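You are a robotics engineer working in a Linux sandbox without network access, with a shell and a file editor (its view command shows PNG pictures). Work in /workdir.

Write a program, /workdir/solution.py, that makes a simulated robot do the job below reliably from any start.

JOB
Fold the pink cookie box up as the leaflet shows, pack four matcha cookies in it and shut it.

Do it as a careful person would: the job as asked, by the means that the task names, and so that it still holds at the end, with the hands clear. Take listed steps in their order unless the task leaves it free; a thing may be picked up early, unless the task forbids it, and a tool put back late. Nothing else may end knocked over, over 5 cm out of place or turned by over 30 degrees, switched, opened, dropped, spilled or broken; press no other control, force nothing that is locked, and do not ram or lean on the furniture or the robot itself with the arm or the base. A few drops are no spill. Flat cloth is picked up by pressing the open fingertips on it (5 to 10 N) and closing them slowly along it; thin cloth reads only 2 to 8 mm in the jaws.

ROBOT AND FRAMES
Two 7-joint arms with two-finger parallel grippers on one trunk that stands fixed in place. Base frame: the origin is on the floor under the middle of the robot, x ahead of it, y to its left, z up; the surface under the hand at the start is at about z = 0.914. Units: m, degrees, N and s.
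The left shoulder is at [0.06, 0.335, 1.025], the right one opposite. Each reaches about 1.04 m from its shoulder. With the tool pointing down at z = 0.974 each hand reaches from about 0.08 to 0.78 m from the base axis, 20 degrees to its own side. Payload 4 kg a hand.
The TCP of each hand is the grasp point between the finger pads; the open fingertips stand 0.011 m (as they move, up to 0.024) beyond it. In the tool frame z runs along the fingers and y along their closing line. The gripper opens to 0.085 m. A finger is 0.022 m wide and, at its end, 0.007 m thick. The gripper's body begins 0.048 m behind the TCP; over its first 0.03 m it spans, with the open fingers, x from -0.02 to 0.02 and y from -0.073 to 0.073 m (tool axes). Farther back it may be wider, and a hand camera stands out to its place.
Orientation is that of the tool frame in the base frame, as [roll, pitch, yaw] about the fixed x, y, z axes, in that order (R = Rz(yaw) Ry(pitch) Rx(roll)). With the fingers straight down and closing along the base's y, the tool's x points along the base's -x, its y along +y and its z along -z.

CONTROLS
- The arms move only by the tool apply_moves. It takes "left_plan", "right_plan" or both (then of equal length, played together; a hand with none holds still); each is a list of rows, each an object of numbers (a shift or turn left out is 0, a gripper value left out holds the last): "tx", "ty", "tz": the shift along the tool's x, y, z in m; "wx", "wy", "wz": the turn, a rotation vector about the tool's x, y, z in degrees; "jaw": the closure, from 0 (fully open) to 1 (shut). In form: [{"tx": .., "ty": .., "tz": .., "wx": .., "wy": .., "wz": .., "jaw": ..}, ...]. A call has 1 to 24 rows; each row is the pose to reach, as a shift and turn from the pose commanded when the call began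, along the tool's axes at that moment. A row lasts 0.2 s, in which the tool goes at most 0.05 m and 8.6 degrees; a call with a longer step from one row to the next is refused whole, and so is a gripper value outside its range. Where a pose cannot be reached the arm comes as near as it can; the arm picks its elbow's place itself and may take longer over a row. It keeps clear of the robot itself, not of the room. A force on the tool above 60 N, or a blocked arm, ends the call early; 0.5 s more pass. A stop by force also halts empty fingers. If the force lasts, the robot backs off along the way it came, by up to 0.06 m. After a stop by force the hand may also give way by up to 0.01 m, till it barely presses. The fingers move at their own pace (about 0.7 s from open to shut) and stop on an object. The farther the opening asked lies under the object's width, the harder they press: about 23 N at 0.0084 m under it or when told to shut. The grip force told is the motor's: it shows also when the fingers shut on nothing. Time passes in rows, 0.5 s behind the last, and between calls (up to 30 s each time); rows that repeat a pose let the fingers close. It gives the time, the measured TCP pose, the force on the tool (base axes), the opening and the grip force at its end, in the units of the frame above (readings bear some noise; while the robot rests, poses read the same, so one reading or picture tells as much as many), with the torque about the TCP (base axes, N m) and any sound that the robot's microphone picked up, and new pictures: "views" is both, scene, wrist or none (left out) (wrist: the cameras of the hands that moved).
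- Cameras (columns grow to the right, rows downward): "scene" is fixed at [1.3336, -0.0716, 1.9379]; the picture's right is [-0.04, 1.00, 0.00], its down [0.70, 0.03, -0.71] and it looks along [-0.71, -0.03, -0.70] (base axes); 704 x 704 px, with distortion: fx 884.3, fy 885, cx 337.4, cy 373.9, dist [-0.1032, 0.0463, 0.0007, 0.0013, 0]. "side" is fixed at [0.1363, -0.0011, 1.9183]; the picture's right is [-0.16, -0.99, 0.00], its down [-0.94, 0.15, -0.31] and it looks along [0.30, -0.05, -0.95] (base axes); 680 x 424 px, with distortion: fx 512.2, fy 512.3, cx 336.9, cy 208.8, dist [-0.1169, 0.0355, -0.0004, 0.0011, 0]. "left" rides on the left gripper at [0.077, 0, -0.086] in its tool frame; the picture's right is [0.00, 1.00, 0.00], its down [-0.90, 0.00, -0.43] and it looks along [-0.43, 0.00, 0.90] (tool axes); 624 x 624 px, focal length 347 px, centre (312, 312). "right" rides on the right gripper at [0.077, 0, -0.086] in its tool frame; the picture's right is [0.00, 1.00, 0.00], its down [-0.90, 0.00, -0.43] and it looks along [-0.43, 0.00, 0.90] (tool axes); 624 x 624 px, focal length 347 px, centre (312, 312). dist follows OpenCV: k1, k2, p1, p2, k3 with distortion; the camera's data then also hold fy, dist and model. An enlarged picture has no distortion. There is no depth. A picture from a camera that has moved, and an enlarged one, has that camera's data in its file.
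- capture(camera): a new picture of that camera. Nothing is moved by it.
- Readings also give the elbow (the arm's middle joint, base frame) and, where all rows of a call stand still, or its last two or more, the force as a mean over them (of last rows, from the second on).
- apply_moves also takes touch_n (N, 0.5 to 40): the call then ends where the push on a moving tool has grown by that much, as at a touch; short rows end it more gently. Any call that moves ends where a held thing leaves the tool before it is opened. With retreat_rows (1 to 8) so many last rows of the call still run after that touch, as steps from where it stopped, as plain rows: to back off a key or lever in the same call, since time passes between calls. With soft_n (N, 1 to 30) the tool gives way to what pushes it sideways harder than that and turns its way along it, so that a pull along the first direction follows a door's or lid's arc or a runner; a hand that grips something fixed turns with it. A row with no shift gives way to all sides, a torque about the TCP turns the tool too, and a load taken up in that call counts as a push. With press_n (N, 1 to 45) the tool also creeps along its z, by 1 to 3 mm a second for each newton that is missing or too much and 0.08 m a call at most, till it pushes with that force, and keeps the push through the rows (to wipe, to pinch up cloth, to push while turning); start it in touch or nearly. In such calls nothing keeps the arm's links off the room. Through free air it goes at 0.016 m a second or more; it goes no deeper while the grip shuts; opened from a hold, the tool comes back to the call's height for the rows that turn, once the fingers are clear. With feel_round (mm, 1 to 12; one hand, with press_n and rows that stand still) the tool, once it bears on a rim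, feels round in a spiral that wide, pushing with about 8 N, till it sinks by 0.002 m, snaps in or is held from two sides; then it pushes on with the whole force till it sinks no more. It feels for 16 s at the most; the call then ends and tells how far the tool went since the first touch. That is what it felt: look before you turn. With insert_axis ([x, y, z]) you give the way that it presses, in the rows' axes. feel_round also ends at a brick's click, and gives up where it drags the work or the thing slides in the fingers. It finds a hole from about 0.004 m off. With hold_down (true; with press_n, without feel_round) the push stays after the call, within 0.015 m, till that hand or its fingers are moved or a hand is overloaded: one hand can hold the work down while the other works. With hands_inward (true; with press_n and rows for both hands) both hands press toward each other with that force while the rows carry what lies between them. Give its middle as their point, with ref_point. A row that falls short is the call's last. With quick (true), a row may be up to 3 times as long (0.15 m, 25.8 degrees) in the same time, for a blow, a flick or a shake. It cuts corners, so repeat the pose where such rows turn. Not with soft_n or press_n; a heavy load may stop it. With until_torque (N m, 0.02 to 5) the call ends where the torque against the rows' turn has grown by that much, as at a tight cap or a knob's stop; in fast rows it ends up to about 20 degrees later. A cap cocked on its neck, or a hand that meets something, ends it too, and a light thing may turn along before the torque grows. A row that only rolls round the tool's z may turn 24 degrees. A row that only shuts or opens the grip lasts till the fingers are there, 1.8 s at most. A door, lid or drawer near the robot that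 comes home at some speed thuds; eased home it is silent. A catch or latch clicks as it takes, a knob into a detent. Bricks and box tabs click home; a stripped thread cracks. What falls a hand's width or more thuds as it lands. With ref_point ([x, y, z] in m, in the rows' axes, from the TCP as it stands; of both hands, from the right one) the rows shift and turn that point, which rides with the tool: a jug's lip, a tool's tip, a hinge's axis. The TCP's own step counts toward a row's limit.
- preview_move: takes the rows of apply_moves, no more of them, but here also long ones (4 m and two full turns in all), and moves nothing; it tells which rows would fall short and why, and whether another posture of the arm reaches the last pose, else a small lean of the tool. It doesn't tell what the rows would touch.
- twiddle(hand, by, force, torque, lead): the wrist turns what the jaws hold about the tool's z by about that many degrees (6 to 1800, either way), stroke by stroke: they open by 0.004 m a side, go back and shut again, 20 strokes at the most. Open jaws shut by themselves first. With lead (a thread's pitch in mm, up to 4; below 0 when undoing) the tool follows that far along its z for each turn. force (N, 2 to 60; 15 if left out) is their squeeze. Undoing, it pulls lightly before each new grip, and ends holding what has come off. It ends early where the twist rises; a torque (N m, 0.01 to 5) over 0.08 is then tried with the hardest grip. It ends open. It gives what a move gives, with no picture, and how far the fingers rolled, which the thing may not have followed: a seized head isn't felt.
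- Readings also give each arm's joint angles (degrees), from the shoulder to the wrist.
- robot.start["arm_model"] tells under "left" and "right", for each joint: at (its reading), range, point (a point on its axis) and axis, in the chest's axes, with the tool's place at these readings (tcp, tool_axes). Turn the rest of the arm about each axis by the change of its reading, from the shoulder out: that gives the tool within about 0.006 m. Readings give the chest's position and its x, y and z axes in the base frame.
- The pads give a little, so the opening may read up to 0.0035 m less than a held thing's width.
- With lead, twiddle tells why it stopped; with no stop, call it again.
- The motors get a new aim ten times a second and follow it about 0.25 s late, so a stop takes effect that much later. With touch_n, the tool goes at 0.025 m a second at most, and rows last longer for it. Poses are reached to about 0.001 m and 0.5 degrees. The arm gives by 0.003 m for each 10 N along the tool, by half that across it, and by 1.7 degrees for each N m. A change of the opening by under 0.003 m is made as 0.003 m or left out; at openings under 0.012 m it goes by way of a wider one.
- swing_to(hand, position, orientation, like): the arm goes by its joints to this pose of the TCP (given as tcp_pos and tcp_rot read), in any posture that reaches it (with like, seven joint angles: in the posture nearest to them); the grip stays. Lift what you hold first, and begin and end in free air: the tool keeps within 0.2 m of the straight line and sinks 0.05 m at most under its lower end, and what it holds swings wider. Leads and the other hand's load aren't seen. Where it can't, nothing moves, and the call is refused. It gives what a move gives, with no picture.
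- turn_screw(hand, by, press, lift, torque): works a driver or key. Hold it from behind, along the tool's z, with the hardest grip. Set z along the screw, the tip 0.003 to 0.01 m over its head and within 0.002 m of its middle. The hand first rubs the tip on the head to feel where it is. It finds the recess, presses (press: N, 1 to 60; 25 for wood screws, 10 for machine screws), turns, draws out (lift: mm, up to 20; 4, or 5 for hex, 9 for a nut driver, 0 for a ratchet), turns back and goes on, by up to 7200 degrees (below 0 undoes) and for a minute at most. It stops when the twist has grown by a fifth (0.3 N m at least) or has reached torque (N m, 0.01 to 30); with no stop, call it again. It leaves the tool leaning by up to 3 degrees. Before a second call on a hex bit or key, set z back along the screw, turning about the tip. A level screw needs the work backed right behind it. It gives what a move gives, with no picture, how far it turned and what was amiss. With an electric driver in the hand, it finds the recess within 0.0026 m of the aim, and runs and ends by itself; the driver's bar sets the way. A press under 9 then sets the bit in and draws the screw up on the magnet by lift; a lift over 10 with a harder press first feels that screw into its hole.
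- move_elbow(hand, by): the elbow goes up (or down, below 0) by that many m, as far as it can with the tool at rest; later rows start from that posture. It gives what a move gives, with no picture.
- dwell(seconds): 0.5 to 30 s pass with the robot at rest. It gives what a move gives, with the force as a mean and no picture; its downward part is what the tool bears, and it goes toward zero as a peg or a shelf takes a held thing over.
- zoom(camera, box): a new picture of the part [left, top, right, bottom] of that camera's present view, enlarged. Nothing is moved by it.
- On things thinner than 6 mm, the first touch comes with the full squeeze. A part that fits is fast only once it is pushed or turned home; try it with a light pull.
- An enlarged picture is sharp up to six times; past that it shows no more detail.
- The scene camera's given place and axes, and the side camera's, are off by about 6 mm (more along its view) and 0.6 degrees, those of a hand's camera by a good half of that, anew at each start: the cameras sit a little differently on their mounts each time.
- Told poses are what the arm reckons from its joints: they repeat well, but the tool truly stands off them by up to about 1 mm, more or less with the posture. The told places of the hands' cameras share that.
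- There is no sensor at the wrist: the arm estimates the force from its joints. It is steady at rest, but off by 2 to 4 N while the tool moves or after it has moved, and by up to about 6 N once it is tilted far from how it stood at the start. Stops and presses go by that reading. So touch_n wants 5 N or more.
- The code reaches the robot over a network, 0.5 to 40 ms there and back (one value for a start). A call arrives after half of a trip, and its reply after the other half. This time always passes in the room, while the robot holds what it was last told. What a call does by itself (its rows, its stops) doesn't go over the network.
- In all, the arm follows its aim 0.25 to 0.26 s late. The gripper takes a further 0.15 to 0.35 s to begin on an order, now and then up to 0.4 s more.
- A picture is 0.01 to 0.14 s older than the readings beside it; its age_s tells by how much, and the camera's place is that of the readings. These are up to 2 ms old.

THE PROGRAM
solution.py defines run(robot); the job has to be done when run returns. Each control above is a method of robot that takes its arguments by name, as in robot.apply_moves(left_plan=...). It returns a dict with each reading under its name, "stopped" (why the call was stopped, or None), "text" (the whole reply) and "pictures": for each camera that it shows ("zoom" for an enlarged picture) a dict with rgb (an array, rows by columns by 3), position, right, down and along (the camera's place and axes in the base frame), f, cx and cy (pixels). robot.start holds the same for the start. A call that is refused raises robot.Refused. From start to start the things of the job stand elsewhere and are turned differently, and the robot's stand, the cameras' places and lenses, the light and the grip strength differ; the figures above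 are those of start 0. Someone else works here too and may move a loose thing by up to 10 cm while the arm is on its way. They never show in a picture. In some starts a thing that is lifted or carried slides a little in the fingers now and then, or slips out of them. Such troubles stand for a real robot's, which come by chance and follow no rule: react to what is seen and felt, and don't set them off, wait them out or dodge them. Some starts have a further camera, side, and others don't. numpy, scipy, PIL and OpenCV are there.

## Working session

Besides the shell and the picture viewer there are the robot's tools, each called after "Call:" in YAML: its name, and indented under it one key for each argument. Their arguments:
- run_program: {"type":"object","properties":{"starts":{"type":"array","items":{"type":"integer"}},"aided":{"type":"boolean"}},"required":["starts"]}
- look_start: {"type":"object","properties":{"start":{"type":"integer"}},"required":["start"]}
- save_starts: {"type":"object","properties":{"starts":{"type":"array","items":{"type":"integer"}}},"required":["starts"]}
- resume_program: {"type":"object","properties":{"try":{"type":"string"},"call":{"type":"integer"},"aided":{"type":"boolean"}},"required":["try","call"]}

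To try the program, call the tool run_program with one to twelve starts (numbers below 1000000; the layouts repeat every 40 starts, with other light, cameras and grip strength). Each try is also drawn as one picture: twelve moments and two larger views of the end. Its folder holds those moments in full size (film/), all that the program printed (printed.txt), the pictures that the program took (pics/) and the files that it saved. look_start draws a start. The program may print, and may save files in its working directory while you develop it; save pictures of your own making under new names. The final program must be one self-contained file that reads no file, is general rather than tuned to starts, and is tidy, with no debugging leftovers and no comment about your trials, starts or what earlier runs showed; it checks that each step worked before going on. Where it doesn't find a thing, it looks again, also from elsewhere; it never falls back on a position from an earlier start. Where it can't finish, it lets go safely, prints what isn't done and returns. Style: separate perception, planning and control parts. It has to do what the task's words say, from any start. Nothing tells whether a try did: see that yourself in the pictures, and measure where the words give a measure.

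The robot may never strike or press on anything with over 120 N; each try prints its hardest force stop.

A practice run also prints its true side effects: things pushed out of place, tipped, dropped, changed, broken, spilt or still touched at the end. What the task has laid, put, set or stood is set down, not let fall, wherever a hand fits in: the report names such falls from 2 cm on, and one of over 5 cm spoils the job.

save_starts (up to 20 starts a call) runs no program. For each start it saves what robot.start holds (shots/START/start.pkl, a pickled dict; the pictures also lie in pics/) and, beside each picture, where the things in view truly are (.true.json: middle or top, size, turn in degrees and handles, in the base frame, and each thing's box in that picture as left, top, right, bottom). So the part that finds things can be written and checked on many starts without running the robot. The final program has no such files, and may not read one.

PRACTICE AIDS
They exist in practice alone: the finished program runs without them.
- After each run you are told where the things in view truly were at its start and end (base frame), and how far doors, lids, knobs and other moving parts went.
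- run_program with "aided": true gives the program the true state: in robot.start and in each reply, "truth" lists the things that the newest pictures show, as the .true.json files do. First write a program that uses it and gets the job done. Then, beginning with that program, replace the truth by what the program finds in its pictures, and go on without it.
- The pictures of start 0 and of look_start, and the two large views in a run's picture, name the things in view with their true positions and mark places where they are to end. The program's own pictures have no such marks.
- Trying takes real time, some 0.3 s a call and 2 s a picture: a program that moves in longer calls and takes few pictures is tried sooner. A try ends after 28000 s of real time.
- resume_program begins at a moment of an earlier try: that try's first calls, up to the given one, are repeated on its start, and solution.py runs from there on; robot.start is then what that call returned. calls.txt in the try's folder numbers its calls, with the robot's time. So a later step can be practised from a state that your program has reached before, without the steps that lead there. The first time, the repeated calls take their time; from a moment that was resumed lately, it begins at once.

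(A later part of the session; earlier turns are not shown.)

```bash
cd /workdir && cat src/a_model.py src/b_perception.py
```

```text
"""Fold the pink cookie box, pack four matcha cookies in it and shut it.

Lengths are in mm and angles in degrees. The box frame lies on the counter under the middle
of the box's base, with Y toward the front wall (the lid is at -Y) and Z up. The "near" panels
are at -X, the "far" ones at +X.

Parts: geometry and models, perception, planning, control, and the job that joins them.
"""
import re
from dataclasses import dataclass, field, replace
from typing import NamedTuple, Optional

import cv2
import numpy as np
from scipy.spatial.transform import Rotation

LEFT, RIGHT = "left", "right"
COUNTER_Z = 914.0


class JobError(Exception):
    """A step can't be done."""


# ======================================================================================
# Geometry and models
# ======================================================================================

def sin(angle):
    return np.sin(np.radians(angle))


def cos(angle):
    return np.cos(np.radians(angle))


def turn(vector):
    """Rotation matrix of a rotation vector."""
    return cv2.Rodrigues(np.radians(np.asarray(vector, float)))[0]


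def turn_vector(rotation):
    return Rotation.from_matrix(rotation).as_rotvec(degrees=True)


def frame(rotation=np.eye(3), origin=(0, 0, 0)):
    result = np.eye(4)
    result[:3, :3], result[:3, 3] = rotation, origin
    return result


def shift(x=0.0, y=0.0, z=0.0):
    return frame(origin=(x, y, z))


def turn_about(point, vector):
    rotation = turn(vector)
    return frame(rotation, np.asarray(point) - rotation @ point)


def inverse(pose):
    return frame(pose[:3, :3].T, -pose[:3, :3].T @ pose[:3, 3])


def apply(pose, points):
    return np.asarray(points, float) @ pose[:3, :3].T + pose[:3, 3]


def block(xs, ys, zs):
    """The corners of an axis-parallel block."""
    return np.array([(x, y, z) for x in xs for y in ys for z in zs], float)


# ---- The box -------------------------------------------------------------------------

CARD = 3.0                  # thickness; the creases hinge at half of it
HALF_X, HALF_Y = 76.5, 81.6
WALL, LID, FLAP, WING = 50.0, 153.0, 38.5, 42.3
EAR_Y, WING_X = 78.3, 71.7
WALL_TOP, INNER_WALL = 6.6, 47.3
LID_Y = HALF_Y + WALL
FLAP_Y = LID_Y + LID
COOKIE_RADIUS, COOKIE_HEIGHT = 25.0, 18.0


class Panel(NamedTuple):
    parent: Optional[str]
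    hinge: tuple            # a point of its crease on the flat blank
    outward: tuple          # the way it extends from there
    outline: list           # its corners on the flat blank, from one end of the crease to the other
    free_end: bool = True   # False where the outline's middle edge is another panel's crease

    @property
    def axis(self):
        """The axis that folds the panel up and inward."""
        return np.array([self.outward[1], -self.outward[0], 0.0])


def _panels():
    def strip(parent, y0, y1, half):
        corners = [(-half, y0), (-half, y1), (half, y1), (half, y0)]
        return Panel(parent, (0, y0), (0, np.sign(y0)), corners, free_end=False)

    def mirrored(half):
        return [(-x, y) for x, y in half] + half[::-1]

    top_y = LID_Y + WALL_TOP
    end_y = top_y + INNER_WALL
    panels = {
        "base": Panel(None, (0, 0), (0, 1), mirrored([(HALF_X, -HALF_Y), (HALF_X, HALF_Y)])),
        "front wall": strip("base", HALF_Y, LID_Y, HALF_X),
        "wall top": strip("front wall", LID_Y, top_y, 72.5),
        "inner wall": Panel("wall top", (0, top_y), (0, 1), mirrored(
            [(70.5, top_y), (70.5, end_y), (58, end_y), (58, 189), (25, 189), (25, end_y)])),
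        "back wall": strip("base", -HALF_Y, -LID_Y, HALF_X),
        "lid": strip("back wall", -LID_Y, -FLAP_Y, 72.5),
        "flap": Panel("lid", (0, -FLAP_Y), (0, -1), mirrored([(67, -FLAP_Y), (58, -FLAP_Y - FLAP)])),
    }
    ear = [(79.5, EAR_Y), (79.5, 136.5), (115, 136.5), (124.5, 118), (124.5, EAR_Y)]
    wing = [(WING_X, -140), (100, -155), (114, -185), (114, -262), (WING_X, -278)]
    side = [(HALF_X, -EAR_Y), (HALF_X + WALL, -EAR_Y), (HALF_X + WALL, EAR_Y), (HALF_X, EAR_Y)]
    for name, sx in (("near", -1), ("far", 1)):
        panels[f"{name} side"] = Panel("base", (sx * HALF_X, 0), (sx, 0), [(sx * x, y) for x, y in side])
        panels[f"{name} wing"] = Panel("lid", (sx * WING_X, 0), (sx, 0), [(sx * x, y) for x, y in wing])
        for end, sy in (("front", 1), ("back", -1)):
            panels[f"{name} {end} ear"] = Panel(f"{name} side", (0, sy * EAR_Y), (0, sy),
                                                [(sx * x, sy * y) for x, y in ear])
    return panels


PANELS = _panels()          # parents come before their children


@dataclass(frozen=True)
class Box:
    """Where the box lies and how far each crease is folded."""
    x: float
    y: float
    yaw: float
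    folds: dict = field(default_factory=dict)
    tipped: bool = False    # the lid is held flat, so that the back crease lifts the tray

    def __getitem__(self, panel):
        return self.folds.get(panel, 0.0)

    def folded(self, folds):
        return replace(self, folds={**self.folds, **folds})

    def moved(self, dx, dy, dyaw):
        return replace(self, x=self.x + dx, y=self.y + dy, yaw=self.yaw + dyaw)

    @property
    def frame(self):
        return frame(turn((0, 0, self.yaw)), (self.x, self.y, COUNTER_Z))

    def panel_frames(self):
        """For each panel, the motion from its place on the flat blank to its place in the box frame."""
        def crease(name):
            panel = PANELS[name]
            return turn_about((*panel.hinge, CARD / 2), panel.axis * self[name])

        frames = {"base": inverse(crease("back wall")) if self.tipped else np.eye(4)}
        for name, panel in PANELS.items():
            if panel.parent:
                frames[name] = frames[panel.parent] @ crease(name)
        return frames

    def panel_corners(self):
        """The corners of each panel in the base frame."""
        return {name: apply(self.frame @ pose, [(x, y, CARD / 2) for x, y in PANELS[name].outline])
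                for name, pose in self.panel_frames().items()}


# ---- The robot -----------------------------------------------------------------------

MAX_OPENING = 85.0
PAD_WIDTH, PAD_THICKNESS = 22.0, 7.0
FINGERS_DOWN = np.diag([-1.0, 1.0, -1.0])


def finger_length(opening):
    """How far the fingertips stand beyond the TCP; they swing on links as the jaws close."""
    return np.sqrt(57.5 ** 2 - (opening / 2 - 5.7) ** 2) - 33.4


def hand_blocks(opening):
    """Convex parts that enclose a gripper, in its tool frame; the camera is the last."""
    tip, half = finger_length(opening), opening / 2
    parts = []
    for side in (-1, 1):
        knuckle = block((-14, 14), (side * half, side * (half + 31)), (tip - 51,))
        parts.append(np.vstack([block((-11, 11), (side * half, side * (half + PAD_THICKNESS)), (tip,)), knuckle]))
        parts.append(np.vstack([block((-20, 20), (side * half, side * (half + 31)), (tip - 42, tip - 51)),
                                block((-20, 20), (side * 8, side * 62), (-65, -90))]))
    return parts + [block((-38, 38), (-43, 43), (-48, -150)), block((0, 95), (-25, 25), (-86, -150))]


class ArmModel:
    """Kinematics of one arm, from the model that the robot gives of itself."""

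    def __init__(self, start, hand):
        model = start["arm_model"][hand]
        chest = frame(np.array(start["chest axes"]).T, np.array(start["chest position"]) * 1000)
        self.reference = np.array(model["at"])
        self.limits = np.array(model["range"])
        self.points = apply(chest, np.array(model["point"]) * 1000)
        axes = np.array(model["axis"]) @ chest[:3, :3].T
        self.axes = axes / np.linalg.norm(axes, axis=1, keepdims=True)
        axes = Rotation.from_matrix(np.array(model["tool_axes"]).T).as_matrix()
        self.tool = chest @ frame(axes, np.array(model["tcp"]) * 1000)

    def forward(self, angles):
        """The tool's pose, and each joint's place and axis."""
        motion, points, axes = np.eye(4), [], []
        for point, axis, change in zip(self.points, self.axes, angles - self.reference):
            points.append(apply(motion, point))
            axes.append(motion[:3, :3] @ axis)
            motion = motion @ turn_about(point, axis * change)
        return motion @ self.tool, np.array(points), np.array(axes)

    def posture(self, pose, swivel):
        """Elbow-up joint angles for a pose with the third joint at `swivel`, or None if out of reach."""
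        toward = pose[:2, 3] - self.points[0, :2]
        heading = np.degrees(np.arctan2(toward[1], toward[0])) * self.axes[0, 2]
        angles = np.array([heading, 25.0, swivel, 80.0, 0.0, 75.0, 0.0])
        tool, _, axes = self.forward(angles)
        across = tool[:3, :3].T @ pose[:3, 0]
        angles[6] = np.degrees(np.arctan2(across[1], across[0])) * np.sign(axes[6] @ tool[:3, 2])
        free = [0, 1, 3, 4, 5, 6]
        for _ in range(40):
            tool, points, axes = self.forward(angles)
            error = np.r_[pose[:3, 3] - tool[:3, 3], turn_vector(pose[:3, :3] @ tool[:3, :3].T)]
            if np.abs(error).max() < 0.05:
                angles = (angles + 180) % 360 - 180
                inside = np.all((angles > self.limits[:, 0] + 3) & (angles < self.limits[:, 1] - 3))
                return angles if inside else None
            jacobian = np.vstack([np.radians(np.cross(axes, tool[:3, 3] - points)).T, axes.T])
            change = np.linalg.lstsq(jacobian[:, free], error, rcond=1e-4)[0]
            angles[free] += change * min(1.0, 15 / np.abs(change).max())
        return None


    def reaches(self, pose):
        """Whether the pose can be taken with the elbow bent and the wrist clear of its stops."""
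        angles = self.posture(pose, 0)
        return angles is not None and angles[3] > 28 and abs(angles[5]) < 108 and abs(angles[6]) < 160

# ======================================================================================
# Perception
# ======================================================================================

class Counter(NamedTuple):
    """The free strip of the counter, from its near edge to the things that stand at the back."""
    edge: float
    back: float

    def room_behind(self, points):
        """How far points stay in front of the leaflet, which leans away."""
        return self.back + 0.2 * (points[:, 2] - COUNTER_Z) - points[:, 0]


class Eyes:
    def __init__(self, arms):
        self.arms = arms
        self.cameras = list(arms.robot.start["pictures"])
        self.box = None
        self.counter = None
        self.cookies = []

    def forget_cookie(self, cookie):
        self.cookies = [other for other in self.cookies if other is not cookie]
```

```bash
cd /workdir && cat src/c_plan.py
```

```text
# ======================================================================================
# Planning: hand poses and paths in the box frame, and where to put the box
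# ======================================================================================

class Way(NamedTuple):
    pose: np.ndarray
    opening: float


def hand_pose(tip, yaw, lean=(0, 0), opening=0.0, contact=(0, 0)):
    """The tool pose that puts a point at the fingertips on `tip`.

    At yaw 0 the jaws close along Y and the camera is at -X. `lean` tilts the wrist toward X
    and Y. `contact` is the point's place in X and Y beside the middle of the fingertips.
    """
    tilt = turn((-lean[1], lean[0], 0))
    rotation = tilt @ turn((0, 0, yaw)) @ FINGERS_DOWN
    return frame(rotation, tip - tilt @ (*contact, 0) - rotation[:, 2] * finger_length(opening))


def backed_off(pose, distance):
    return pose @ shift(z=-distance)


def steps(start, end, size):
    return np.linspace(start, end, int(np.ceil(abs(end - start) / size)) + 1)


def easiest(arm, box, paths):
    """The first of the paths that the arm reaches with a bent elbow, else the last."""
    for path in paths:
        if all(arm.reaches(box.frame @ pose) for pose in path[::4] + path[-1:]):
            break
    return path


def eased(arm, pose, pivot=None):
    """A pose in the base frame, tilted toward the shoulder as far as the arm needs to reach it."""
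    pivot = apply(pose, (0, 0, 20)) if pivot is None else np.asarray(pivot)
    axis = np.cross((0, 0, 1), arm.points[0] - pivot)
    for angle in range(0, 45, 4):
        leaning = turn_about(pivot, axis / np.linalg.norm(axis) * angle) @ pose
        if arm.reaches(leaning):
            return leaning
    return pose


def view_pose(arm, x, y, height, yaw):
    """A pose from which the hand's camera looks past the fingers at a spot on the counter."""
    tip = (x + 45 * cos(yaw), y + 45 * sin(yaw), COUNTER_Z + height)
    return eased(arm, hand_pose(tip, yaw), (x, y, COUNTER_Z))


# Views of the flat blank: a spot beside its middle, a height and a yaw. They differ in yaw and
# height, so that they tell where each camera sits on its hand.
SURVEY = {RIGHT: ((0, -90, 220, -90), (0, -60, 130, -180), (0, -30, 220, -270)),
          LEFT: ((0, 90, 220, 90), (0, 60, 130, 270), (0, 190, 240, 180))}


def parking(hand, box):
    """Where a hand waits: out of the other's way, and clear of the lid when the tray is tipped."""
    if hand == LEFT:
        return hand_pose((330, 430, COUNTER_Z + 150), 150)
    return hand_pose((min(box.x - 200, 320) if box else 320, -320, COUNTER_Z + 110), -90)


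class EdgeStroke(NamedTuple):
    """The side of the shut fingers picks a flat panel up by its edge and pushes it over."""
    panel: str
    length: float
    along: float            # the place along the crease where it is picked up
    drift: float            # how far the fingers wander along the crease, away from the other hand
    yaw: float

    @property
    def outward(self):
        return np.array([*PANELS[self.panel].outward, 0.0])

    def _hinge(self, wander=0.0):
        return np.array([*PANELS[self.panel].hinge, 0.0]) + np.abs(PANELS[self.panel].axis) * (self.along + wander)

    def beside(self, reach, height, wander=0.0):
        """The fingers' side `reach` outside the crease, their tips at `height`."""
        return hand_pose(self._hinge(wander) + self.outward * (reach + PAD_WIDTH / 2) + (0, 0, height), self.yaw)

    def outside(self, angle):
        """Clear of the panel's edge, and low enough to push it."""
        return self.beside(self.length * cos(angle) + 7, max(4.0, self.length * sin(angle) - 15))

    def lifting(self, angle):
        return self.beside(self.length * cos(angle) - 4, self.length * sin(angle) - 1)

    def pushing(self, angle, overlap=11.0):
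        overlap += np.interp(angle, (40, 80), (3, 0))
        wander = self.drift * np.clip((angle - 50) / 50, 0, 1)
        bite = np.interp(angle, (15, 30, 60), (3, 6, 2)) - CARD / 2 * sin(angle)
        if angle < 90:      # the edge bears on the fingers' side; later their tips bear on the face
            return self.beside(self.length * cos(angle) - bite, max(0.0, self.length * sin(angle) - overlap), wander)
        radius = self.length - overlap
        return self.beside(radius * cos(angle) - bite, radius * sin(angle) + CARD / 2 * (1 - cos(angle)), wander)


EDGE_STROKES = {stroke.panel: stroke for stroke in (
    EdgeStroke("near side", WALL, -10, -35, -180), EdgeStroke("far side", WALL, -20, -25, -180),
    EdgeStroke("flap", FLAP, 0, 0, -270),
    EdgeStroke("near wing", WING, -243, 0, -180), EdgeStroke("far wing", WING, -243, 0, -180))}


def ear_pose(box, ear, angle, lean, gap=0.0):
    """The shut fingers against the outside of an ear that stands at `angle`."""
    side = PANELS[ear].parent
    sx, sy = PANELS[side].outward[0], PANELS[ear].outward[1]
    pose = box.folded({ear: angle}).panel_frames()[ear]
    up, normal = pose[:3, 0] * sx, pose[:3, 2]
    spot = apply(pose, (sx * HALF_X, sy * (EAR_Y + 42), CARD / 2))
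    tip = spot + up * (22 - spot[2] + max(0.0, 0.7 * (spot[2] - CARD / 2))) / up[2]
    finger = block((-PAD_WIDTH / 2, PAD_WIDTH / 2), (-PAD_THICKNESS, PAD_THICKNESS), (0, -28))
    depth = (finger @ hand_pose(tip, 180, (0, lean))[:3, :3].T @ normal).max() + CARD / 2 + gap
    level = normal * (1, 1, 0)
    return hand_pose(tip - level * depth / (level @ normal), 180, (0, lean))


PINCH_OPENING = 35.0


def pinch_pose(y, height, yaw, lean=0.0):
    """The fingers astride the near side."""
    return hand_pose((-HALF_X - 0.5, y, height), yaw, (0, lean))


def tipping(pose, crease_y, angle):
    """The pose of a hand that has tipped the tray over its front or back crease."""
    tip_over = turn_about((0, crease_y, CARD / 2), (-np.sign(crease_y) * angle, 0, 0))
    return shift(z=-min(1.0, angle / 10)) @ tip_over @ pose


def astride(inner, outer, opening=None):
    """Jaws that close along Y, with a fingertip on each of two points (y, z)."""
    span = np.subtract(outer, inner)
    opening = opening or np.hypot(*span)
    lean = max(0.0, np.degrees(np.arctan2(-span[1], span[0])))
    return Way(hand_pose((0, *inner), 180, (0, lean), opening, (0, -opening / 2)), opening)


def wall_lift(angle, opening):
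    """The back of the inner finger under the front wall and the panels that it carries."""
    radial, normal = np.array([cos(angle), sin(angle)]), np.array([sin(angle), -cos(angle)])
    if angle < 70:
        spot = 107 * radial - 18 * np.array([sin(20), cos(20)])
    else:
        spot = 90 * radial
    y, z = spot + CARD / 2 * normal + (HALF_Y, CARD / 2)
    return hand_pose((0, y, z), 180, (0, 20), opening, (0, -opening / 2 - PAD_THICKNESS))


def wall_roll(angle):
    """The inner finger rolls the inner wall by `angle` from upright; the outer one backs the front wall."""
    top = min(96.0, max(angle / 2, angle - 14))
    crease = np.array([HALF_Y - WALL_TOP * sin(top), WALL + CARD / 2 + WALL_TOP * cos(top)])
    if angle > 156:         # the tabs drag on the base; the finger slides up the wall, which lifts them
        crease = np.array([75.3, CARD - 52 * cos(angle)])
    radius = np.interp(angle, (100, 150, 160, 180), (33, 41, 41, 33))
    spot = crease + radius * np.array([-sin(angle), cos(angle)]) + CARD / 2 * np.array([cos(angle), sin(angle)])
    if angle < 100:
        return Way(hand_pose((0, *spot), 180, (0, 20), 55, (0, -55 / 2 - PAD_THICKNESS)), 55)
    return astride(spot, (HALF_Y + CARD / 2 + (angle < 175), min(33.0, spot[1])))


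def lid_point(back, lid, radius, outside=CARD / 2):
    """(y, z) of a point on the lid's outside, `radius` from its crease."""
    slope = back + lid
    return (np.array([-HALF_Y, CARD / 2]) + WALL * np.array([-cos(back), sin(back)])
            + radius * np.array([-cos(slope), sin(slope)]) - outside * np.array([sin(slope), cos(slope)]))


def lid_push(back, lid, gap=0.0):
    """The shut fingers behind the lid's end, which they raise and then push over."""
    if back + lid < 75:
        y, z = lid_point(back, lid, LID) - (0, 16)
    else:
        y, z = lid_point(back, lid, LID - 16)
    return hand_pose((0, y - gap, z), -270, (0, -10), contact=(0, PAD_WIDTH / 2))


STOP_OPENING = 70.0


def wall_stop(end, gap=0.0):
    """The open fingers just outside the front (+1) or back (-1) wall, so that the box can't slide."""
    spot = (0, end * (HALF_Y + CARD / 2 + 0.5 + gap), 32)
    return hand_pose(spot, 90, (0, 40 if end > 0 else -25), STOP_OPENING, (0, -end * PAD_WIDTH / 2))


def lid_tuck(lid, flap, radius=20.0, opening=None):
    """One fingertip on the lid and the other on the flap, `radius` under their crease."""
    slope = 90 - lid - flap
    on_flap = (lid_point(90, lid, LID, 0) + radius * np.array([cos(slope), sin(slope)])
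               + CARD / 2 * np.array([-sin(slope), cos(slope)]))
    return astride(lid_point(90, lid, LID - 25), on_flap, opening=opening)


class Slot(NamedTuple):
    """A cookie's place. The jaws close along the diagonal, and the wrist leans away from the walls."""
    x: float
    y: float
    yaw: float
    lean: float             # toward the camera


SLOTS = (Slot(28, -31, 135, -11), Slot(-28, -31, 225, 11), Slot(28, 25, 225, -11), Slot(-28, 25, 135, 5))
COOKIE_OPENING, COOKIE_GRIP, COOKIE_RELEASE = 66.0, 47.0, 56.0


def cookie_pose(foot, yaw, lean):
    """The fingers round the upper part of a cookie whose underside is centred on `foot`."""
    tip = np.add(foot, (0, 0, 7.5))
    return hand_pose(tip, yaw, (-lean * cos(yaw), -lean * sin(yaw)), 2 * COOKIE_RADIUS)


def distance_to_box(box, points):
    """How far points on the counter lie outside the box as it is seen from above."""
    hulls = [cv2.convexHull(corners[:, :2].astype(np.float32)) for corners in box.panel_corners().values()]
    return np.array([min(-cv2.pointPolygonTest(hull, (float(x), float(y)), True) for hull in hulls)
                     for x, y, *_ in points])


def choose_grasp(arm, cookie, lean, others, box, counter):
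    """Yaw and lean of the reachable grasp on a cookie that leaves the most room round the hand."""
    def room(pose):
        parts = [apply(pose, part) for part in hand_blocks(COOKIE_OPENING)]
        tips, knuckles = np.vstack([part[:4] for part in parts[0:4:2]]), np.vstack(parts[0:4:2])
        whole = np.vstack(parts)
        gaps = [distance_to_box(box, knuckles).min(), counter.room_behind(whole).min()]
        gaps += [np.linalg.norm((tips - other)[:, :2], axis=1).min() - COOKIE_RADIUS for other in others]
        return min(15.0, *gaps)

    options = []
    for more in (0, 8, 16):
        for yaw in range(30, 300, 15):
            pose = cookie_pose(cookie, yaw, lean + more * np.sign(lean))
            if arm.reaches(shift(z=25) @ pose):
                options.append((room(pose) - more / 2 - abs(yaw - 165) / 100, yaw, lean + more * np.sign(lean)))
    if not options:
        raise JobError("a cookie lies out of reach")
    return max(options)[1:]


def between(box, goal, share):
    return box.moved(share * (goal.x - box.x), share * (goal.y - box.y), share * (goal.yaw - box.yaw))


def plan_slide(box, goal, cookies, least_y, margin):
    """Places that take the box as near to `goal` as it gets without pushing a cookie.

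    Only the goal's y is given up, down to `least_y`. Where no way is free, the freest is taken.
    """
    best = None
    for y in steps(goal.y, min(goal.y, least_y), 10):
        end = replace(goal, y=y)
        for route in ([end], [replace(box, y=min(y, box.y)), end]):
            passed = [between(a, b, share) for a, b in zip([box] + route, route) for share in (0.25, 0.5, 0.75, 1)]
            gaps = [distance_to_box(place, cookies).min(initial=np.inf) - COOKIE_RADIUS for place in passed]
            room = min(min(gaps), gaps[-1] - margin)
            if room >= 0:
                return route
            if best is None or room > best[0] + 2:
                best = room, route
    return best[1]


def work_place(box, counter, y):
    """A place at this y where the box lies on the counter and both hands reach all round it."""
    x = np.clip(480, counter.edge + 95, counter.edge + 150)
    return replace(box, x=x, y=y, yaw=0.0)



def lies_well(box, counter):
    goal = work_place(box, counter, box.y)
    return abs(box.yaw) < 8 and max(goal.x - 45, counter.edge + 88) < box.x < goal.x + 20


def carried(box, local, actual):
    """The box, moved along with a hand that holds it at the pose `local` in its frame."""
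    pose = actual @ inverse(local)
    return replace(box, x=pose[0, 3], y=pose[1, 3], yaw=np.degrees(np.arctan2(pose[1, 0], pose[0, 0])))


def sort_cookies(arm, box, cookies):
    """The free slots, and the cookies that are in none.

    Strays in the box come first, then the farthest: the first slot suits a wrist that leans far.
    """
    def rank(cookie):
        return np.abs(apply(inverse(box.frame), cookie)).max() < HALF_Y, np.linalg.norm(cookie - arm.points[0])

    free, loose = list(SLOTS), []
    for cookie in sorted(cookies, key=rank, reverse=True):
        x, y, _ = apply(inverse(box.frame), cookie)
        taken = [slot for slot in free if np.hypot(x - slot.x, y - slot.y) < 12]
        if taken:
            free.remove(taken[0])
        else:
            loose.append(cookie)
    return free, loose


def is_shut(box):
    return box["back wall"] > 80 and box["back wall"] + box["lid"] > 175
```

```bash
cd /workdir && cat src/d_control.py
```

```text
# ======================================================================================
# Control
# ======================================================================================

FAST, STEADY, SLOW, CREEP = 40.0, 12.0, 6.0, 3.0      # mm a row
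MAX_ROWS, MAX_TURN = 24, 8.0
SWIVEL = {LEFT: -3.0, RIGHT: 8.0}                      # both elbows keep toward the robot's left
YAW_MIDDLE = {LEFT: 160.0, RIGHT: -160.0}              # of the range of each wrist


def split_rotation(hand, rotation):
    """A tool's rotation as a tilt (a rotation vector) and a yaw within the wrist's range."""
    axis = np.cross((0, 0, -1), rotation[:, 2])
    tilt = axis / (np.linalg.norm(axis) + 1e-12) * np.degrees(np.arccos(np.clip(-rotation[2, 2], -1, 1)))
    level = turn(-tilt) @ rotation @ FINGERS_DOWN
    yaw = np.degrees(np.arctan2(level[1, 0], level[0, 0]))
    return np.array([*tilt, (yaw - YAW_MIDDLE[hand] + 180) % 360 - 180 + YAW_MIDDLE[hand]])


def rows_between(hand, start, end, step):
    """Poses from after `start` up to `end`, each within a row's reach of the last."""
    a, b = (np.r_[pose[:3, 3], split_rotation(hand, pose[:3, :3])] for pose in (start, end))
    angle = np.linalg.norm(b[3:6] - a[3:6]) + abs(b[6] - a[6])
    count = max(1, int(np.ceil(max(np.linalg.norm(b[:3] - a[:3]) / step, angle / MAX_TURN))))
    return [frame(turn(v[3:6]) @ turn((0, 0, v[6])) @ FINGERS_DOWN, v[:3]) for v in np.linspace(a, b, count + 1)[1:]]


class Arms:
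    """Moves the hands, one at a time, through poses in the base frame."""

    def __init__(self, robot):
        self.robot = robot
        self.reading = robot.start
        self.models = {hand: ArmModel(robot.start, hand) for hand in (LEFT, RIGHT)}
        self.aim = {hand: self.pose(hand) for hand in (LEFT, RIGHT)}
        self.heard = ""

    # ---- Readings

    def pose(self, hand):
        rotation = Rotation.from_euler("xyz", self.reading[f"{hand}_tcp_rot"], degrees=True)
        return frame(rotation.as_matrix(), np.array(self.reading[f"{hand}_tcp_pos"]) * 1000)

    def opening(self, hand):
        return float(np.clip(self.reading[f"{hand}_opening"] * 1000, 0, MAX_OPENING))

    def holds(self, hand, width):
        return -1.7 < self.opening(hand) - width < 3

    def tip(self, hand):
        return apply(self.pose(hand), (0, 0, finger_length(self.opening(hand))))

    def force(self, hand):
        return np.array(self.reading[f"{hand}_force"])

    def angles(self, hand):
        return np.array(self.reading[f"{hand}_joint angles"])

    def outline(self):
        """Convex parts that enclose both arms and hands."""
        parts = []
        for hand, model in self.models.items():
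            parts += [apply(self.pose(hand), part) for part in hand_blocks(self.opening(hand))]
            joints = model.forward(self.angles(hand))[1][[1, 3, 5, 6]]
            girth = block((-50, 50), (-50, 50), (-50, 50))
            parts += [np.vstack([a + girth, b + girth]) for a, b in zip(joints[:2], joints[1:3])]
            parts.append(apply(self.pose(hand), block((-47, 47), (-47, 47), (-150, -330))))
        return parts

    def picture(self, camera):
        return self.robot.capture(camera=camera)["pictures"][camera]

    # ---- Moves

    def _note(self, reply):
        self.reading = reply
        self.heard += reply.get("heard") or ""

    def resync(self, hand):
        """Take the measured pose for the commanded one; true when nothing pushes on the hand."""
        self.aim[hand] = self.pose(hand)

    def _play(self, hand, poses, opening=None, **options):
        rows = []
        for pose in poses:
            change = inverse(self.aim[hand]) @ pose
            values = np.r_[change[:3, 3] / 1000, turn_vector(change[:3, :3])]
            rows.append(dict(zip(("tx", "ty", "tz", "wx", "wy", "wz"), values.tolist())))
            if opening is not None:
                rows[-1]["jaw"] = float(np.clip(1 - opening / MAX_OPENING, 0, 1))
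        self._note(self.robot.apply_moves(**{f"{hand}_plan": rows}, **options))
        self.aim[hand] = poses[-1]

    def follow(self, hand, path, step=FAST, opening=None, pause=0, holding=None):
        """Go through the poses. Returns False if a held thing, `holding` wide, is lost on the way."""
        rows = []
        for start, end in zip([self.aim[hand]] + path, path):
            rows += rows_between(hand, start, end, step)
        rows += rows[-1:] * pause
        setbacks = 0
        while rows:
            self._play(hand, rows[:MAX_ROWS], opening)
            if holding and not self.holds(hand, holding):
                self.resync(hand)
                return False
            stopped = self.reading["stopped"] or ""
            short = re.search(r"out of reach[^:]*: row (\d+)", self.reading["text"])
            if not stopped and not short:
                rows = rows[MAX_ROWS:]
                continue
            self.resync(hand)
            setbacks += 1
            if stopped and "left the tool" not in stopped or setbacks > 4:
                raise JobError(f"the {hand} hand can't go on ({stopped or 'out of reach'})")
            # Card that slid off a fingertip, or a corner cut short, is no reason to stop.
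            row = short or re.search(r"row (\d+)", stopped)
            rest = rows[min(int(row.group(1)) if row else 0, len(rows) - 1):]
            if np.linalg.norm(rest[0][:3, 3] - self.aim[hand][:3, 3]) < 3 and len(rest) == 1 and short:
                break
            rows = rows_between(hand, self.aim[hand], rest[0], step) + rest[1:]
        return True

    def grip(self, hand, opening):
        self.follow(hand, [self.aim[hand]], opening=opening, pause=4)

    def wait(self, seconds):
        self._note(self.robot.dwell(seconds=seconds))

    def press(self, hand, direction, force, path, hold_down=False):
        """Keep pushing along `direction` while going through the poses, one a row."""
        axis = self.aim[hand][:3, :3].T @ direction
        self._play(hand, path, press_n=force, insert_axis=axis.tolist(), hold_down=hold_down)
        self.resync(hand)

    def centre_wrist(self, hand):
        """Roll the tool till the last joint is in the middle of its range."""
        axis = self.models[hand].forward(self.angles(hand))[2][6] @ self.aim[hand][:3, :3]
        roll = -self.angles(hand)[6] * np.sign(axis[2])
        self._play(hand, [self.aim[hand] @ frame(turn((0, 0, a))) for a in np.linspace(0, roll, 12)[1:]], 0)

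    def set_elbow(self, hand, swivel, slack):
        """Bring the elbow round, in free air, if it has wandered."""
        if abs(self.angles(hand)[2] - swivel) < slack:
            return
        angles = self.models[hand].posture(self.pose(hand), swivel)
        if angles is None:
            return
        try:
            self._note(self.robot.swing_to(hand=hand, position=list(self.reading[f"{hand}_tcp_pos"]),
                                           orientation=list(self.reading[f"{hand}_tcp_rot"]), like=angles.tolist()))
        except self.robot.Refused:
            return
        self.resync(hand)

    def raised(self, hand, pose, height):
        return eased(self.models[hand], shift(z=max(0.0, height - pose[2, 3])) @ pose)

    def rise(self, hand, height, step=FAST):
        """Go straight up till the TCP is at `height`."""
        if height > self.aim[hand][2, 3] + 1:
            self.follow(hand, [self.raised(hand, self.aim[hand], height)], step)

    def travel(self, hand, goal, height, opening=None, swivel=None):
        """Go up till the TCP is at `height`, across, and down to a pose in free air."""
        self.rise(hand, height)
        self.set_elbow(hand, SWIVEL[hand], 20)
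        path = [self.raised(hand, goal, level) for level in ([height, 0] if height > goal[2, 3] else [0])]
        self.follow(hand, path, opening=opening, pause=1)
        self.resync(hand)
        self.set_elbow(hand, SWIVEL[hand] if swivel is None else swivel, 12)
```

```bash
cd /workdir && cat src/e_job.py
```

```text
# ======================================================================================
# The job
# ======================================================================================

TRIES = 3
OUTWARD = {LEFT: 1, RIGHT: -1}
HOLD_FORCE, EDGE_FORCE = 38.0, 13.0
AJAR = 52.0                 # how far a flat panel is picked up
SPRING_BACK = 0.57          # the share of a fold that stays once it has been held for a while
CARD_READING, COOKIE_READING = 2.8, 49.8


class Job:
    """Each step looks at the box, acts, looks again and is repeated if it fell short."""

    def __init__(self, robot):
        self.arms = Arms(robot)
        self.eyes = Eyes(self.arms)
        self.holder = None

    @property
    def box(self):
        return self.eyes.box

    def stages(self):
        return [("finding the box", self.survey),
                ("folding the sides", self.fold_sides),
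                ("folding the ears", self.fold_ears),
                ("folding the front wall", self.fold_front_wall),
                ("folding the back wall", self.fold_back_wall),
                ("folding the flap and wings", self.fold_flap_and_wings),
                ("packing the cookies", self.pack_cookies),
                ("shutting the lid", self.shut_lid)]

    # ---- Getting about and looking

    def go(self, hand, *poses, **options):
        """Go through poses in the box frame."""
        return self.arms.follow(hand, [self.box.frame @ pose for pose in poses], **options)

    def safe_height(self):
        top = max(corners[:, 2].max() for corners in self.box.panel_corners().values()) if self.box else 0
        return max(top + 55, COUNTER_Z + 125)

    def above(self, hand, pose):
        return self.arms.raised(hand, self.box.frame @ pose, self.safe_height())

    def rise(self, hand):
        self.arms.rise(hand, self.safe_height())

    def park(self, hand):
        self.arms.travel(hand, parking(hand, self.box), self.safe_height(), opening=0)

    def look(self, hand, expected=None):
        """Find where the box is now; `expected` gives the folds that have just been changed."""
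        expected = expected or {}
        self.eyes.box = self.box.folded(expected)
        views = [self.eyes.view(camera) for camera in ([hand, "scene"] if expected else [hand])]
        if self.eyes.track(views, list(expected)):
            return
        views += [self.eyes.view(camera) for camera in self.eyes.cameras if camera != hand]
        if self.eyes.track(views, list(expected)):
            return
        self.arms.rise(hand, self.safe_height() + 90)
        if not self.eyes.track(views + [self.eyes.view(hand)], list(expected)):
            raise JobError("the box can't be made out")

    def approach(self, hand, pose, opening=0.0, swivel=None):
        """Hover over a pose in the box frame, and follow the box if it has been moved meanwhile."""
        for _ in range(TRIES + 1):
            goal = self.box.frame @ pose
            self.arms.travel(hand, self.above(hand, pose), self.safe_height(), opening, swivel)
            self.look(hand)
            moved = np.linalg.norm((self.box.frame @ pose - goal)[:2, 3])
            if moved < 15:
                if moved > 2:
                    self.arms.follow(hand, [self.above(hand, pose)])
                return
        raise JobError("the box doesn't stay put")

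    def view_from(self, hand, x, y, height, yaw):
        self.arms.travel(hand, view_pose(self.arms.models[hand], x, y, height, yaw), self.safe_height(), opening=0)
        return self.eyes.view(hand)

    def survey(self):
        """Find the blank, the cookies and the free part of the counter, and calibrate the cameras."""
        for hand in (LEFT, RIGHT):
            self.arms.centre_wrist(hand)
            self.park(hand)
        for _ in range(TRIES):
            self.search()
            views = []
            for hand in (RIGHT, LEFT):
                for x, y, height, yaw in SURVEY[hand]:
                    views.append(self.view_from(hand, self.box.x + x, self.box.y + y, height, yaw))
                self.park(hand)
            views += [self.eyes.view(camera) for camera in self.eyes.cameras if camera not in (LEFT, RIGHT)]
            if self.eyes.calibrate(views):
                self.eyes.measure_counter(views)
                self.eyes.spot_cookies(views)
                return
        raise JobError("the views of the blank don't agree")

    def search(self):
        views = [self.eyes.view(camera) for camera in self.eyes.cameras]
        for hand, y, yaw in ((RIGHT, -250, -180), (LEFT, 150, 180), (None, 0, 0)):
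            if self.eyes.find_blank(views):
                return
            if hand:
                views.append(self.view_from(hand, 520, y, 240, yaw))
                self.park(hand)
        raise JobError("no flat pink blank is in sight")

    # ---- Holding and shifting the box

    def hold(self, hand, x, y, lean):
        """Pin the box to the counter with shut fingers; the wrist leans away from the other hand."""
        upright = hand_pose((x, y, 9), 180, (0, OUTWARD[hand] * lean))
        pose = inverse(self.box.frame) @ eased(self.arms.models[hand], self.box.frame @ upright)
        self.approach(hand, pose)
        self.go(hand, pose, step=STEADY)
        self.arms.press(hand, (0, 0, -1), HOLD_FORCE, [self.arms.aim[hand]] * 9, hold_down=True)
        if self.arms.tip(hand)[2] > COUNTER_Z + 11:
            raise JobError("the fingers don't come down on the card")
        self.let_go()
        self.holder = hand

    def let_go(self):
        """Lift the hand that pins the box, slowly at first, for the card follows it up."""
        hand, self.holder = self.holder, None
        if hand:
            self.arms.rise(hand, self.arms.aim[hand][2, 3] + (70 if self.box.tipped else 30), SLOW)
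            self.rise(hand)
            self.arms.resync(hand)

    def pinch(self, hand, pose, swivel=None):
        """Take the box by its near side."""
        for _ in range(TRIES):
            self.approach(hand, pose, PINCH_OPENING, swivel)
            self.go(hand, pose, step=STEADY)
            self.arms.grip(hand, 0)
            if self.arms.holds(hand, CARD_READING):
                return
            self.unpinch(hand)
        raise JobError("the fingers don't get hold of the side")

    def unpinch(self, hand):
        self.arms.grip(hand, PINCH_OPENING)
        self.arms.follow(hand, [backed_off(self.arms.aim[hand], 55)], step=STEADY)
        self.rise(hand)

    def slide(self, pose, route):
        """Draw the box, pinched with the right hand at `pose`, through the places of a route."""
        for place in route:
            path = [between(self.box, place, share).frame @ pose for share in np.linspace(0, 1, 7)[1:]]
            held = self.arms.follow(RIGHT, path, step=STEADY, holding=CARD_READING)
            self.eyes.box = carried(self.box, pose, self.arms.aim[RIGHT])
            if not held:
                return False
        return True

    def put_in_place(self):
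        """Slide the box to where both hands can work on it, unless it lies there."""
        for _ in range(TRIES):
            if lies_well(self.box, self.eyes.counter):
                return
            if self.holder:
                self.let_go()
            self.park(LEFT)
            pose = pinch_pose(-30, 14, -90)
            self.pinch(RIGHT, pose)
            goal = work_place(self.box, self.eyes.counter, max(self.box.y, -100))
            self.slide(pose, plan_slide(self.box, goal, self.eyes.cookies, self.box.y - 60, margin=8))
            self.unpinch(RIGHT)
            self.look(RIGHT)

    def tip_tray(self, hand, pose, crease_y, angle, seconds):
        """Tip the pinched tray over a crease and back; the counter bends the panel beyond that crease."""
        path = [tipping(pose, crease_y, a) for a in steps(0, angle, 5)]
        if self.go(hand, *path[1:], step=STEADY, holding=CARD_READING):
            self.arms.wait(seconds)
            self.go(hand, *path[-2::-1], step=STEADY, holding=CARD_READING)
        self.unpinch(hand)

    # ---- Folding

    def pick_up_edge(self, stroke):
        """Press on the cut edge of a flat panel and let friction take it up, so that it stays ajar."""
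        self.go(RIGHT, stroke.beside(stroke.length + 7, -1), stroke.beside(stroke.length - 4, -1), step=CREEP)
        angles = np.r_[[0] * 7, np.linspace(0, AJAR, 16)]
        rows = [self.box.frame @ stroke.lifting(angle) for angle in angles]
        self.arms.press(RIGHT, -self.box.frame[:3, :3] @ stroke.outward, EDGE_FORCE, rows)
        self.go(RIGHT, stroke.beside(stroke.length + 8, stroke.length * sin(AJAR)), step=STEADY)
        return AJAR / 2

    def push_over(self, stroke, push_to, seconds):
        rest = push_to * SPRING_BACK
        self.go(RIGHT, *[stroke.pushing(a) for a in steps(self.box[stroke.panel] - 4, push_to, 8)], step=8)
        self.arms.wait(seconds)
        self.go(RIGHT, *[stroke.pushing(a, 8) for a in steps(push_to, rest - 30, 5)[1:]], step=SLOW)
        return rest

    def fold_by_edge(self, panel, push_to, least, seconds):
        """Fold a panel well past its place, so that it springs back to `least` or more."""
        stroke = EDGE_STROKES[panel]
        self.approach(RIGHT, stroke.outside(self.box[panel]))
        for _ in range(2 * TRIES):
            angle = self.box[panel]
            self.arms.follow(RIGHT, [self.above(RIGHT, stroke.outside(angle))])
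            self.go(RIGHT, stroke.outside(angle), step=2 * STEADY, pause=1)
            self.arms.resync(RIGHT)
            if angle > 0.8 * least:
                push_to = min(172.0, push_to + (least + 3 - angle) / SPRING_BACK)
            rest = self.pick_up_edge(stroke) if angle < 15 else self.push_over(stroke, push_to, seconds)
            self.rise(RIGHT)
            self.look(RIGHT, {panel: rest, **{ear: -11 * (rest > 60) for ear in PANELS if PANELS[ear].parent == panel}})
            if self.box[panel] >= least:
                return
        raise JobError(f"the {panel} doesn't stay folded")

    def fold_sides(self):
        self.hold(LEFT, 0, 45, 24)
        self.fold_by_edge("near side", 156, 78, 15)
        self.put_in_place()
        if not self.holder:
            self.park(RIGHT)
            self.hold(LEFT, 0, 45, 24)
        self.fold_by_edge("far side", 156, 78, 15)

    def fold_ear(self, hand, ear, push_to):
        for _ in range(TRIES):
            angles = steps(self.box[ear] - 6, push_to, 9)
            start, *path = easiest(self.arms.models[hand], self.box, (
                [ear_pose(self.box, ear, angles[0], OUTWARD[hand] * lean, gap=7)]
                + [ear_pose(self.box, ear, angle, OUTWARD[hand] * lean) for angle in angles] for lean in (0, 10, 20, 30)))
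            self.approach(hand, start)
            self.go(hand, start, step=2 * STEADY)
            self.go(hand, *path, step=STEADY)
            self.arms.wait(5)
            self.go(hand, *[pose for pose, angle in zip(path, angles) if angle > 62][::-1], step=STEADY)
            self.rise(hand)
            self.look(hand, {ear: push_to * SPRING_BACK})
            if self.box[ear] >= 76:
                return
            push_to = min(168, push_to + 8)
        raise JobError(f"the {ear} doesn't stay folded")

    def fold_ears(self):
        for ear in ("far back ear", "near back ear"):
            self.fold_ear(RIGHT, ear, 160)
        self.hold(RIGHT, 0, -40, 20)
        for ear in ("far front ear", "near front ear"):
            self.fold_ear(LEFT, ear, 150)

    def crease_front_wall(self):
        """Tip the tray forward, which leaves the front wall high enough for a finger to get under it."""
        self.let_go()
        for _ in range(TRIES):
            self.put_in_place()
            self.park(RIGHT)
            pose, = easiest(self.arms.models[LEFT], self.box, ([pinch_pose(-10, 14, 90, lean)] for lean in (0, 6, 12)))
            self.pinch(LEFT, pose)
            self.tip_tray(LEFT, pose, HALF_Y, 76, 3)
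            self.look(LEFT, {"front wall": 32})
            if self.box["front wall"] > 22:
                return
        raise JobError("the front wall stays flat")

    def roll_front_wall(self):
        """Raise the front wall, roll its top and the inner wall over the ears and press the tabs in."""
        angle = self.box["front wall"] - 4
        start = shift(y=20) @ wall_lift(angle, 0)
        self.approach(LEFT, start)
        self.go(LEFT, start, step=2 * STEADY)
        self.go(LEFT, *[wall_lift(a, 0) for a in steps(angle, 88, 6)], step=STEADY)
        for opening in (18, 36, 55):
            self.go(LEFT, wall_lift(88, opening), opening=opening, pause=2)
        for angle in (30, 60, 90, 110, 130, 150, 160, 170, 180):
            way = wall_roll(angle)
            self.go(LEFT, way.pose, step=5, opening=way.opening, pause=2)
        self.arms.grip(LEFT, 0)
        self.arms.grip(LEFT, 30)
        self.rise(LEFT)
        self.look(LEFT, {"front wall": 89, "wall top": 81, "inner wall": 97})

    def latch_front_wall(self):
        top = [hand_pose((0, HALF_Y - WALL_TOP / 2, height), 180, (0, 10)) for height in (62, 48)]
        self.arms.travel(LEFT, self.above(LEFT, top[0]), self.safe_height(), opening=0)
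        self.go(LEFT, top[0])
        self.go(LEFT, top[1], step=CREEP, pause=2)
        self.rise(LEFT)

    def fold_front_wall(self):
        self.crease_front_wall()
        self.arms.travel(LEFT, self.above(LEFT, wall_lift(30, 0)), self.safe_height(), opening=0)
        self.hold(RIGHT, 0, -40, 20)
        self.arms.heard = ""
        for _ in range(TRIES):
            if self.box["front wall"] < 80:
                self.roll_front_wall()
            if self.box["front wall"] >= 80 and "click" not in self.arms.heard:
                self.latch_front_wall()
            if "click" in self.arms.heard:
                return
        if self.box["front wall"] < 80:
            raise JobError("the front wall doesn't lock")

    def fold_back_wall(self):
        """Tip the tray backward. It is first drawn away from the room's right side, to make room for the arm."""
        self.let_go()
        self.park(LEFT)
        pose = pinch_pose(10, 22, -90, 28)
        goal = work_place(self.box, self.eyes.counter, min(self.box.y + 100, 30))
        for _ in range(TRIES):
            self.pinch(RIGHT, pose, swivel=30)
            if self.slide(pose, plan_slide(self.box, goal, self.eyes.cookies, self.box.y, margin=35)):
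                self.tip_tray(RIGHT, pose, -HALF_Y, 87, 8)
            else:
                self.unpinch(RIGHT)
            self.look(RIGHT, {"back wall": 28})
            if self.box["back wall"] > 20:
                return
        raise JobError("the back wall stays flat")

    def fold_flap_and_wings(self):
        self.park(RIGHT)
        self.hold(LEFT, 0, -185, 27)
        self.eyes.box = replace(self.box, tipped=True)
        self.fold_by_edge("flap", 112, 48, 5)
        for wing in ("near wing", "far wing"):
            self.fold_by_edge(wing, 168, 88, 5)
        self.park(RIGHT)
        self.let_go()
        self.lower_tray()

    def lower_tray(self):
        """Press the tipped tray back onto the counter, which lifts the lid again."""
        path = [hand_pose(apply(tipping(np.eye(4), -HALF_Y, angle), (0, 0, CARD + 1)), 90)
                for angle in steps(self.box["back wall"] + 8, 0, 4)]
        self.arms.travel(LEFT, self.above(LEFT, path[0]), self.safe_height())
        self.go(LEFT, path[0])
        self.go(LEFT, *path, step=SLOW, pause=2)
        self.eyes.box = replace(self.box, tipped=False)
        self.rise(LEFT)
        self.look(LEFT, {"back wall": self.box["back wall"]})

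    # ---- Packing

    def look_for_cookies(self, *cameras):
        self.eyes.spot_cookies([self.eyes.view(camera) for camera in cameras])

    def search_cookies(self):
        """Look over the counter from high up, on both sides of the box."""
        for y in (330, 130, -70):
            view = self.view_from(LEFT, self.box.x + 30, self.box.y + y, 240, 90)
            self.eyes.spot_cookies([view, self.eyes.view("scene")])
            if len(self.eyes.cookies) >= len(SLOTS):
                return

    def pick_cookie(self, cookie, least_lean):
        """Take the cookie seen at this place, after a last look from just above it. Returns the lean, or None."""
        for _ in range(TRIES):
            others = [other for other in self.eyes.cookies if other is not cookie]
            yaw, lean = choose_grasp(self.arms.models[LEFT], cookie, least_lean, others, self.box, self.eyes.counter)
            grasp = cookie_pose(cookie, yaw, lean)
            self.arms.travel(LEFT, shift(z=55) @ grasp, self.safe_height(), COOKIE_OPENING)
            self.look_for_cookies(LEFT)
            seen = min(self.eyes.cookies, key=lambda place: np.linalg.norm(place - cookie), default=None)
            if seen is None or np.linalg.norm(seen - cookie) > 40:
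                return None
            if np.linalg.norm(seen - cookie) < 8:
                self.arms.follow(LEFT, [shift(*seen - cookie + (0, 0, z)) @ grasp for z in (25, 0)], step=STEADY)
                self.arms.grip(LEFT, COOKIE_GRIP)
                self.eyes.forget_cookie(seen)
                return lean if self.arms.holds(LEFT, COOKIE_READING) else None
            cookie = seen
        return None

    def place_cookie(self, slot):
        def pose(height):
            return cookie_pose((slot.x, slot.y, CARD + height), slot.yaw, slot.lean)

        def carried_to(pose):
            return self.arms.raised(LEFT, pose, COUNTER_Z + WALL + 42)

        path = [carried_to(self.arms.aim[LEFT]), carried_to(self.box.frame @ pose(0))]
        if not self.arms.follow(LEFT, path, step=30, pause=1, holding=COOKIE_READING):
            return
        self.look(LEFT)
        path = [carried_to(self.box.frame @ pose(0)), self.box.frame @ pose(3)]
        if self.arms.follow(LEFT, path, step=STEADY, holding=COOKIE_READING):
            self.arms.grip(LEFT, COOKIE_RELEASE)

    def pack_cookies(self):
        self.look_for_cookies(LEFT, "scene")
        for _ in range(TRIES * len(SLOTS)):
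            if len(self.eyes.cookies) < len(SLOTS):
                self.search_cookies()
            free, loose = sort_cookies(self.arms.models[LEFT], self.box, self.eyes.cookies)
            if not free:
                return
            if not loose:
                break
            lean = self.pick_cookie(loose[0], free[0].lean)
            if lean:
                self.place_cookie(free[0]._replace(lean=lean))
            else:
                self.arms.grip(LEFT, COOKIE_RELEASE)
            self.rise(LEFT)
            self.look_for_cookies(LEFT, "scene")
        raise JobError("a cookie is missing from the box")

    # ---- Shutting

    def stop_box(self, hand, end, gap):
        """Set the open fingers against the front or back wall, from `gap` away."""
        self.approach(hand, wall_stop(end, gap), STOP_OPENING)
        self.go(hand, wall_stop(end, gap), step=2 * STEADY)
        self.go(hand, wall_stop(end), step=8)

    def crease_lid(self):
        """Raise the back wall by the lid and bend the lid over, against the left hand at the front wall."""
        back, lid = self.box["back wall"], self.box["lid"]
        self.stop_box(LEFT, 1, 10)
        self.approach(RIGHT, lid_push(back, lid, 35))
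        self.go(RIGHT, lid_push(back, lid, 35), step=2 * STEADY)
        self.go(RIGHT, *[lid_push(a, lid + 4) for a in steps(back - 2, 90, 5)],
                *[lid_push(90, a) for a in steps(lid + 10, 77, 8)], step=STEADY)
        self.arms.wait(12)
        self.go(RIGHT, *[lid_push(90, a) for a in steps(77, 20, 10)], shift(y=-80) @ lid_push(90, 20), step=8)
        self.look(RIGHT, {"back wall": 64, "lid": 53})

    def tuck_lid(self):
        """Bring the lid down with one finger while the other bends the flap in behind the front wall."""
        first = min(self.box["lid"], 55) - 14
        self.approach(LEFT, lid_tuck(first, 62, opening=STOP_OPENING).pose, STOP_OPENING)
        self.go(LEFT, *[lid_tuck(a, 62, opening=STOP_OPENING).pose for a in steps(first, 65, 4)], step=STEADY)
        for way in (lid_tuck(68, 50), lid_tuck(68, 80), lid_tuck(69, 108), lid_tuck(74, 110), lid_tuck(79, 106),
                    lid_tuck(83, 85, 12), lid_tuck(84, 60, 12, 50)):
            self.go(LEFT, way.pose, step=5, opening=way.opening, pause=2)
        self.arms.rise(LEFT, self.arms.aim[LEFT][2, 3] + 30, SLOW)
        self.rise(LEFT)
        self.look(LEFT, {"back wall": 87, "lid": 86, "flap": 90})

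    def press_lid(self):
        self.go(LEFT, hand_pose((0, 50, 85), 180, (0, 10)), opening=0, pause=3)
        self.go(LEFT, hand_pose((0, 50, 51.5), 180, (0, 10)), step=SLOW)
        self.arms.wait(8)
        self.arms.rise(LEFT, self.safe_height(), STEADY)

    def shut_lid(self):
        for _ in range(TRIES):
            if self.box["lid"] < 40:
                self.crease_lid()
            else:
                self.stop_box(LEFT, 1, 10)
            self.stop_box(RIGHT, -1, 42)
            self.go(LEFT, shift(y=25, z=25) @ wall_stop(1), shift(y=45, z=150) @ wall_stop(1))
            self.look(LEFT, {"back wall": 83, "lid": 48})
            self.tuck_lid()
            if self.box["lid"] > 78:
                self.press_lid()
            self.go(RIGHT, wall_stop(-1, 45), step=STEADY)
            self.park(RIGHT)
            self.arms.wait(3)
            self.look(LEFT, {"back wall": 88, "lid": 92})
            if is_shut(self.box):
                return
        raise JobError("the lid doesn't stay shut")

    # ---- Ending

    def clear_hands(self):
        """Let go of everything and take both hands away."""
        self.let_go()
        for hand in (LEFT, RIGHT):
            if self.arms.holds(hand, CARD_READING):
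                self.unpinch(hand)
            self.park(hand)


def run(robot):
    job = Job(robot)
    stages = job.stages()
    for number, (_, stage) in enumerate(stages):
        try:
            stage()
        except (JobError, robot.Refused) as error:
            print(f"Stopped: {error}. Not done: {', '.join(name for name, _ in stages[number:])}.")
            break
    else:
        print("The box is folded, packed with four cookies and shut.")
    try:
        job.clear_hands()
    except (JobError, robot.Refused) as error:
        print(f"The hands couldn't be taken clear: {error}.")
```

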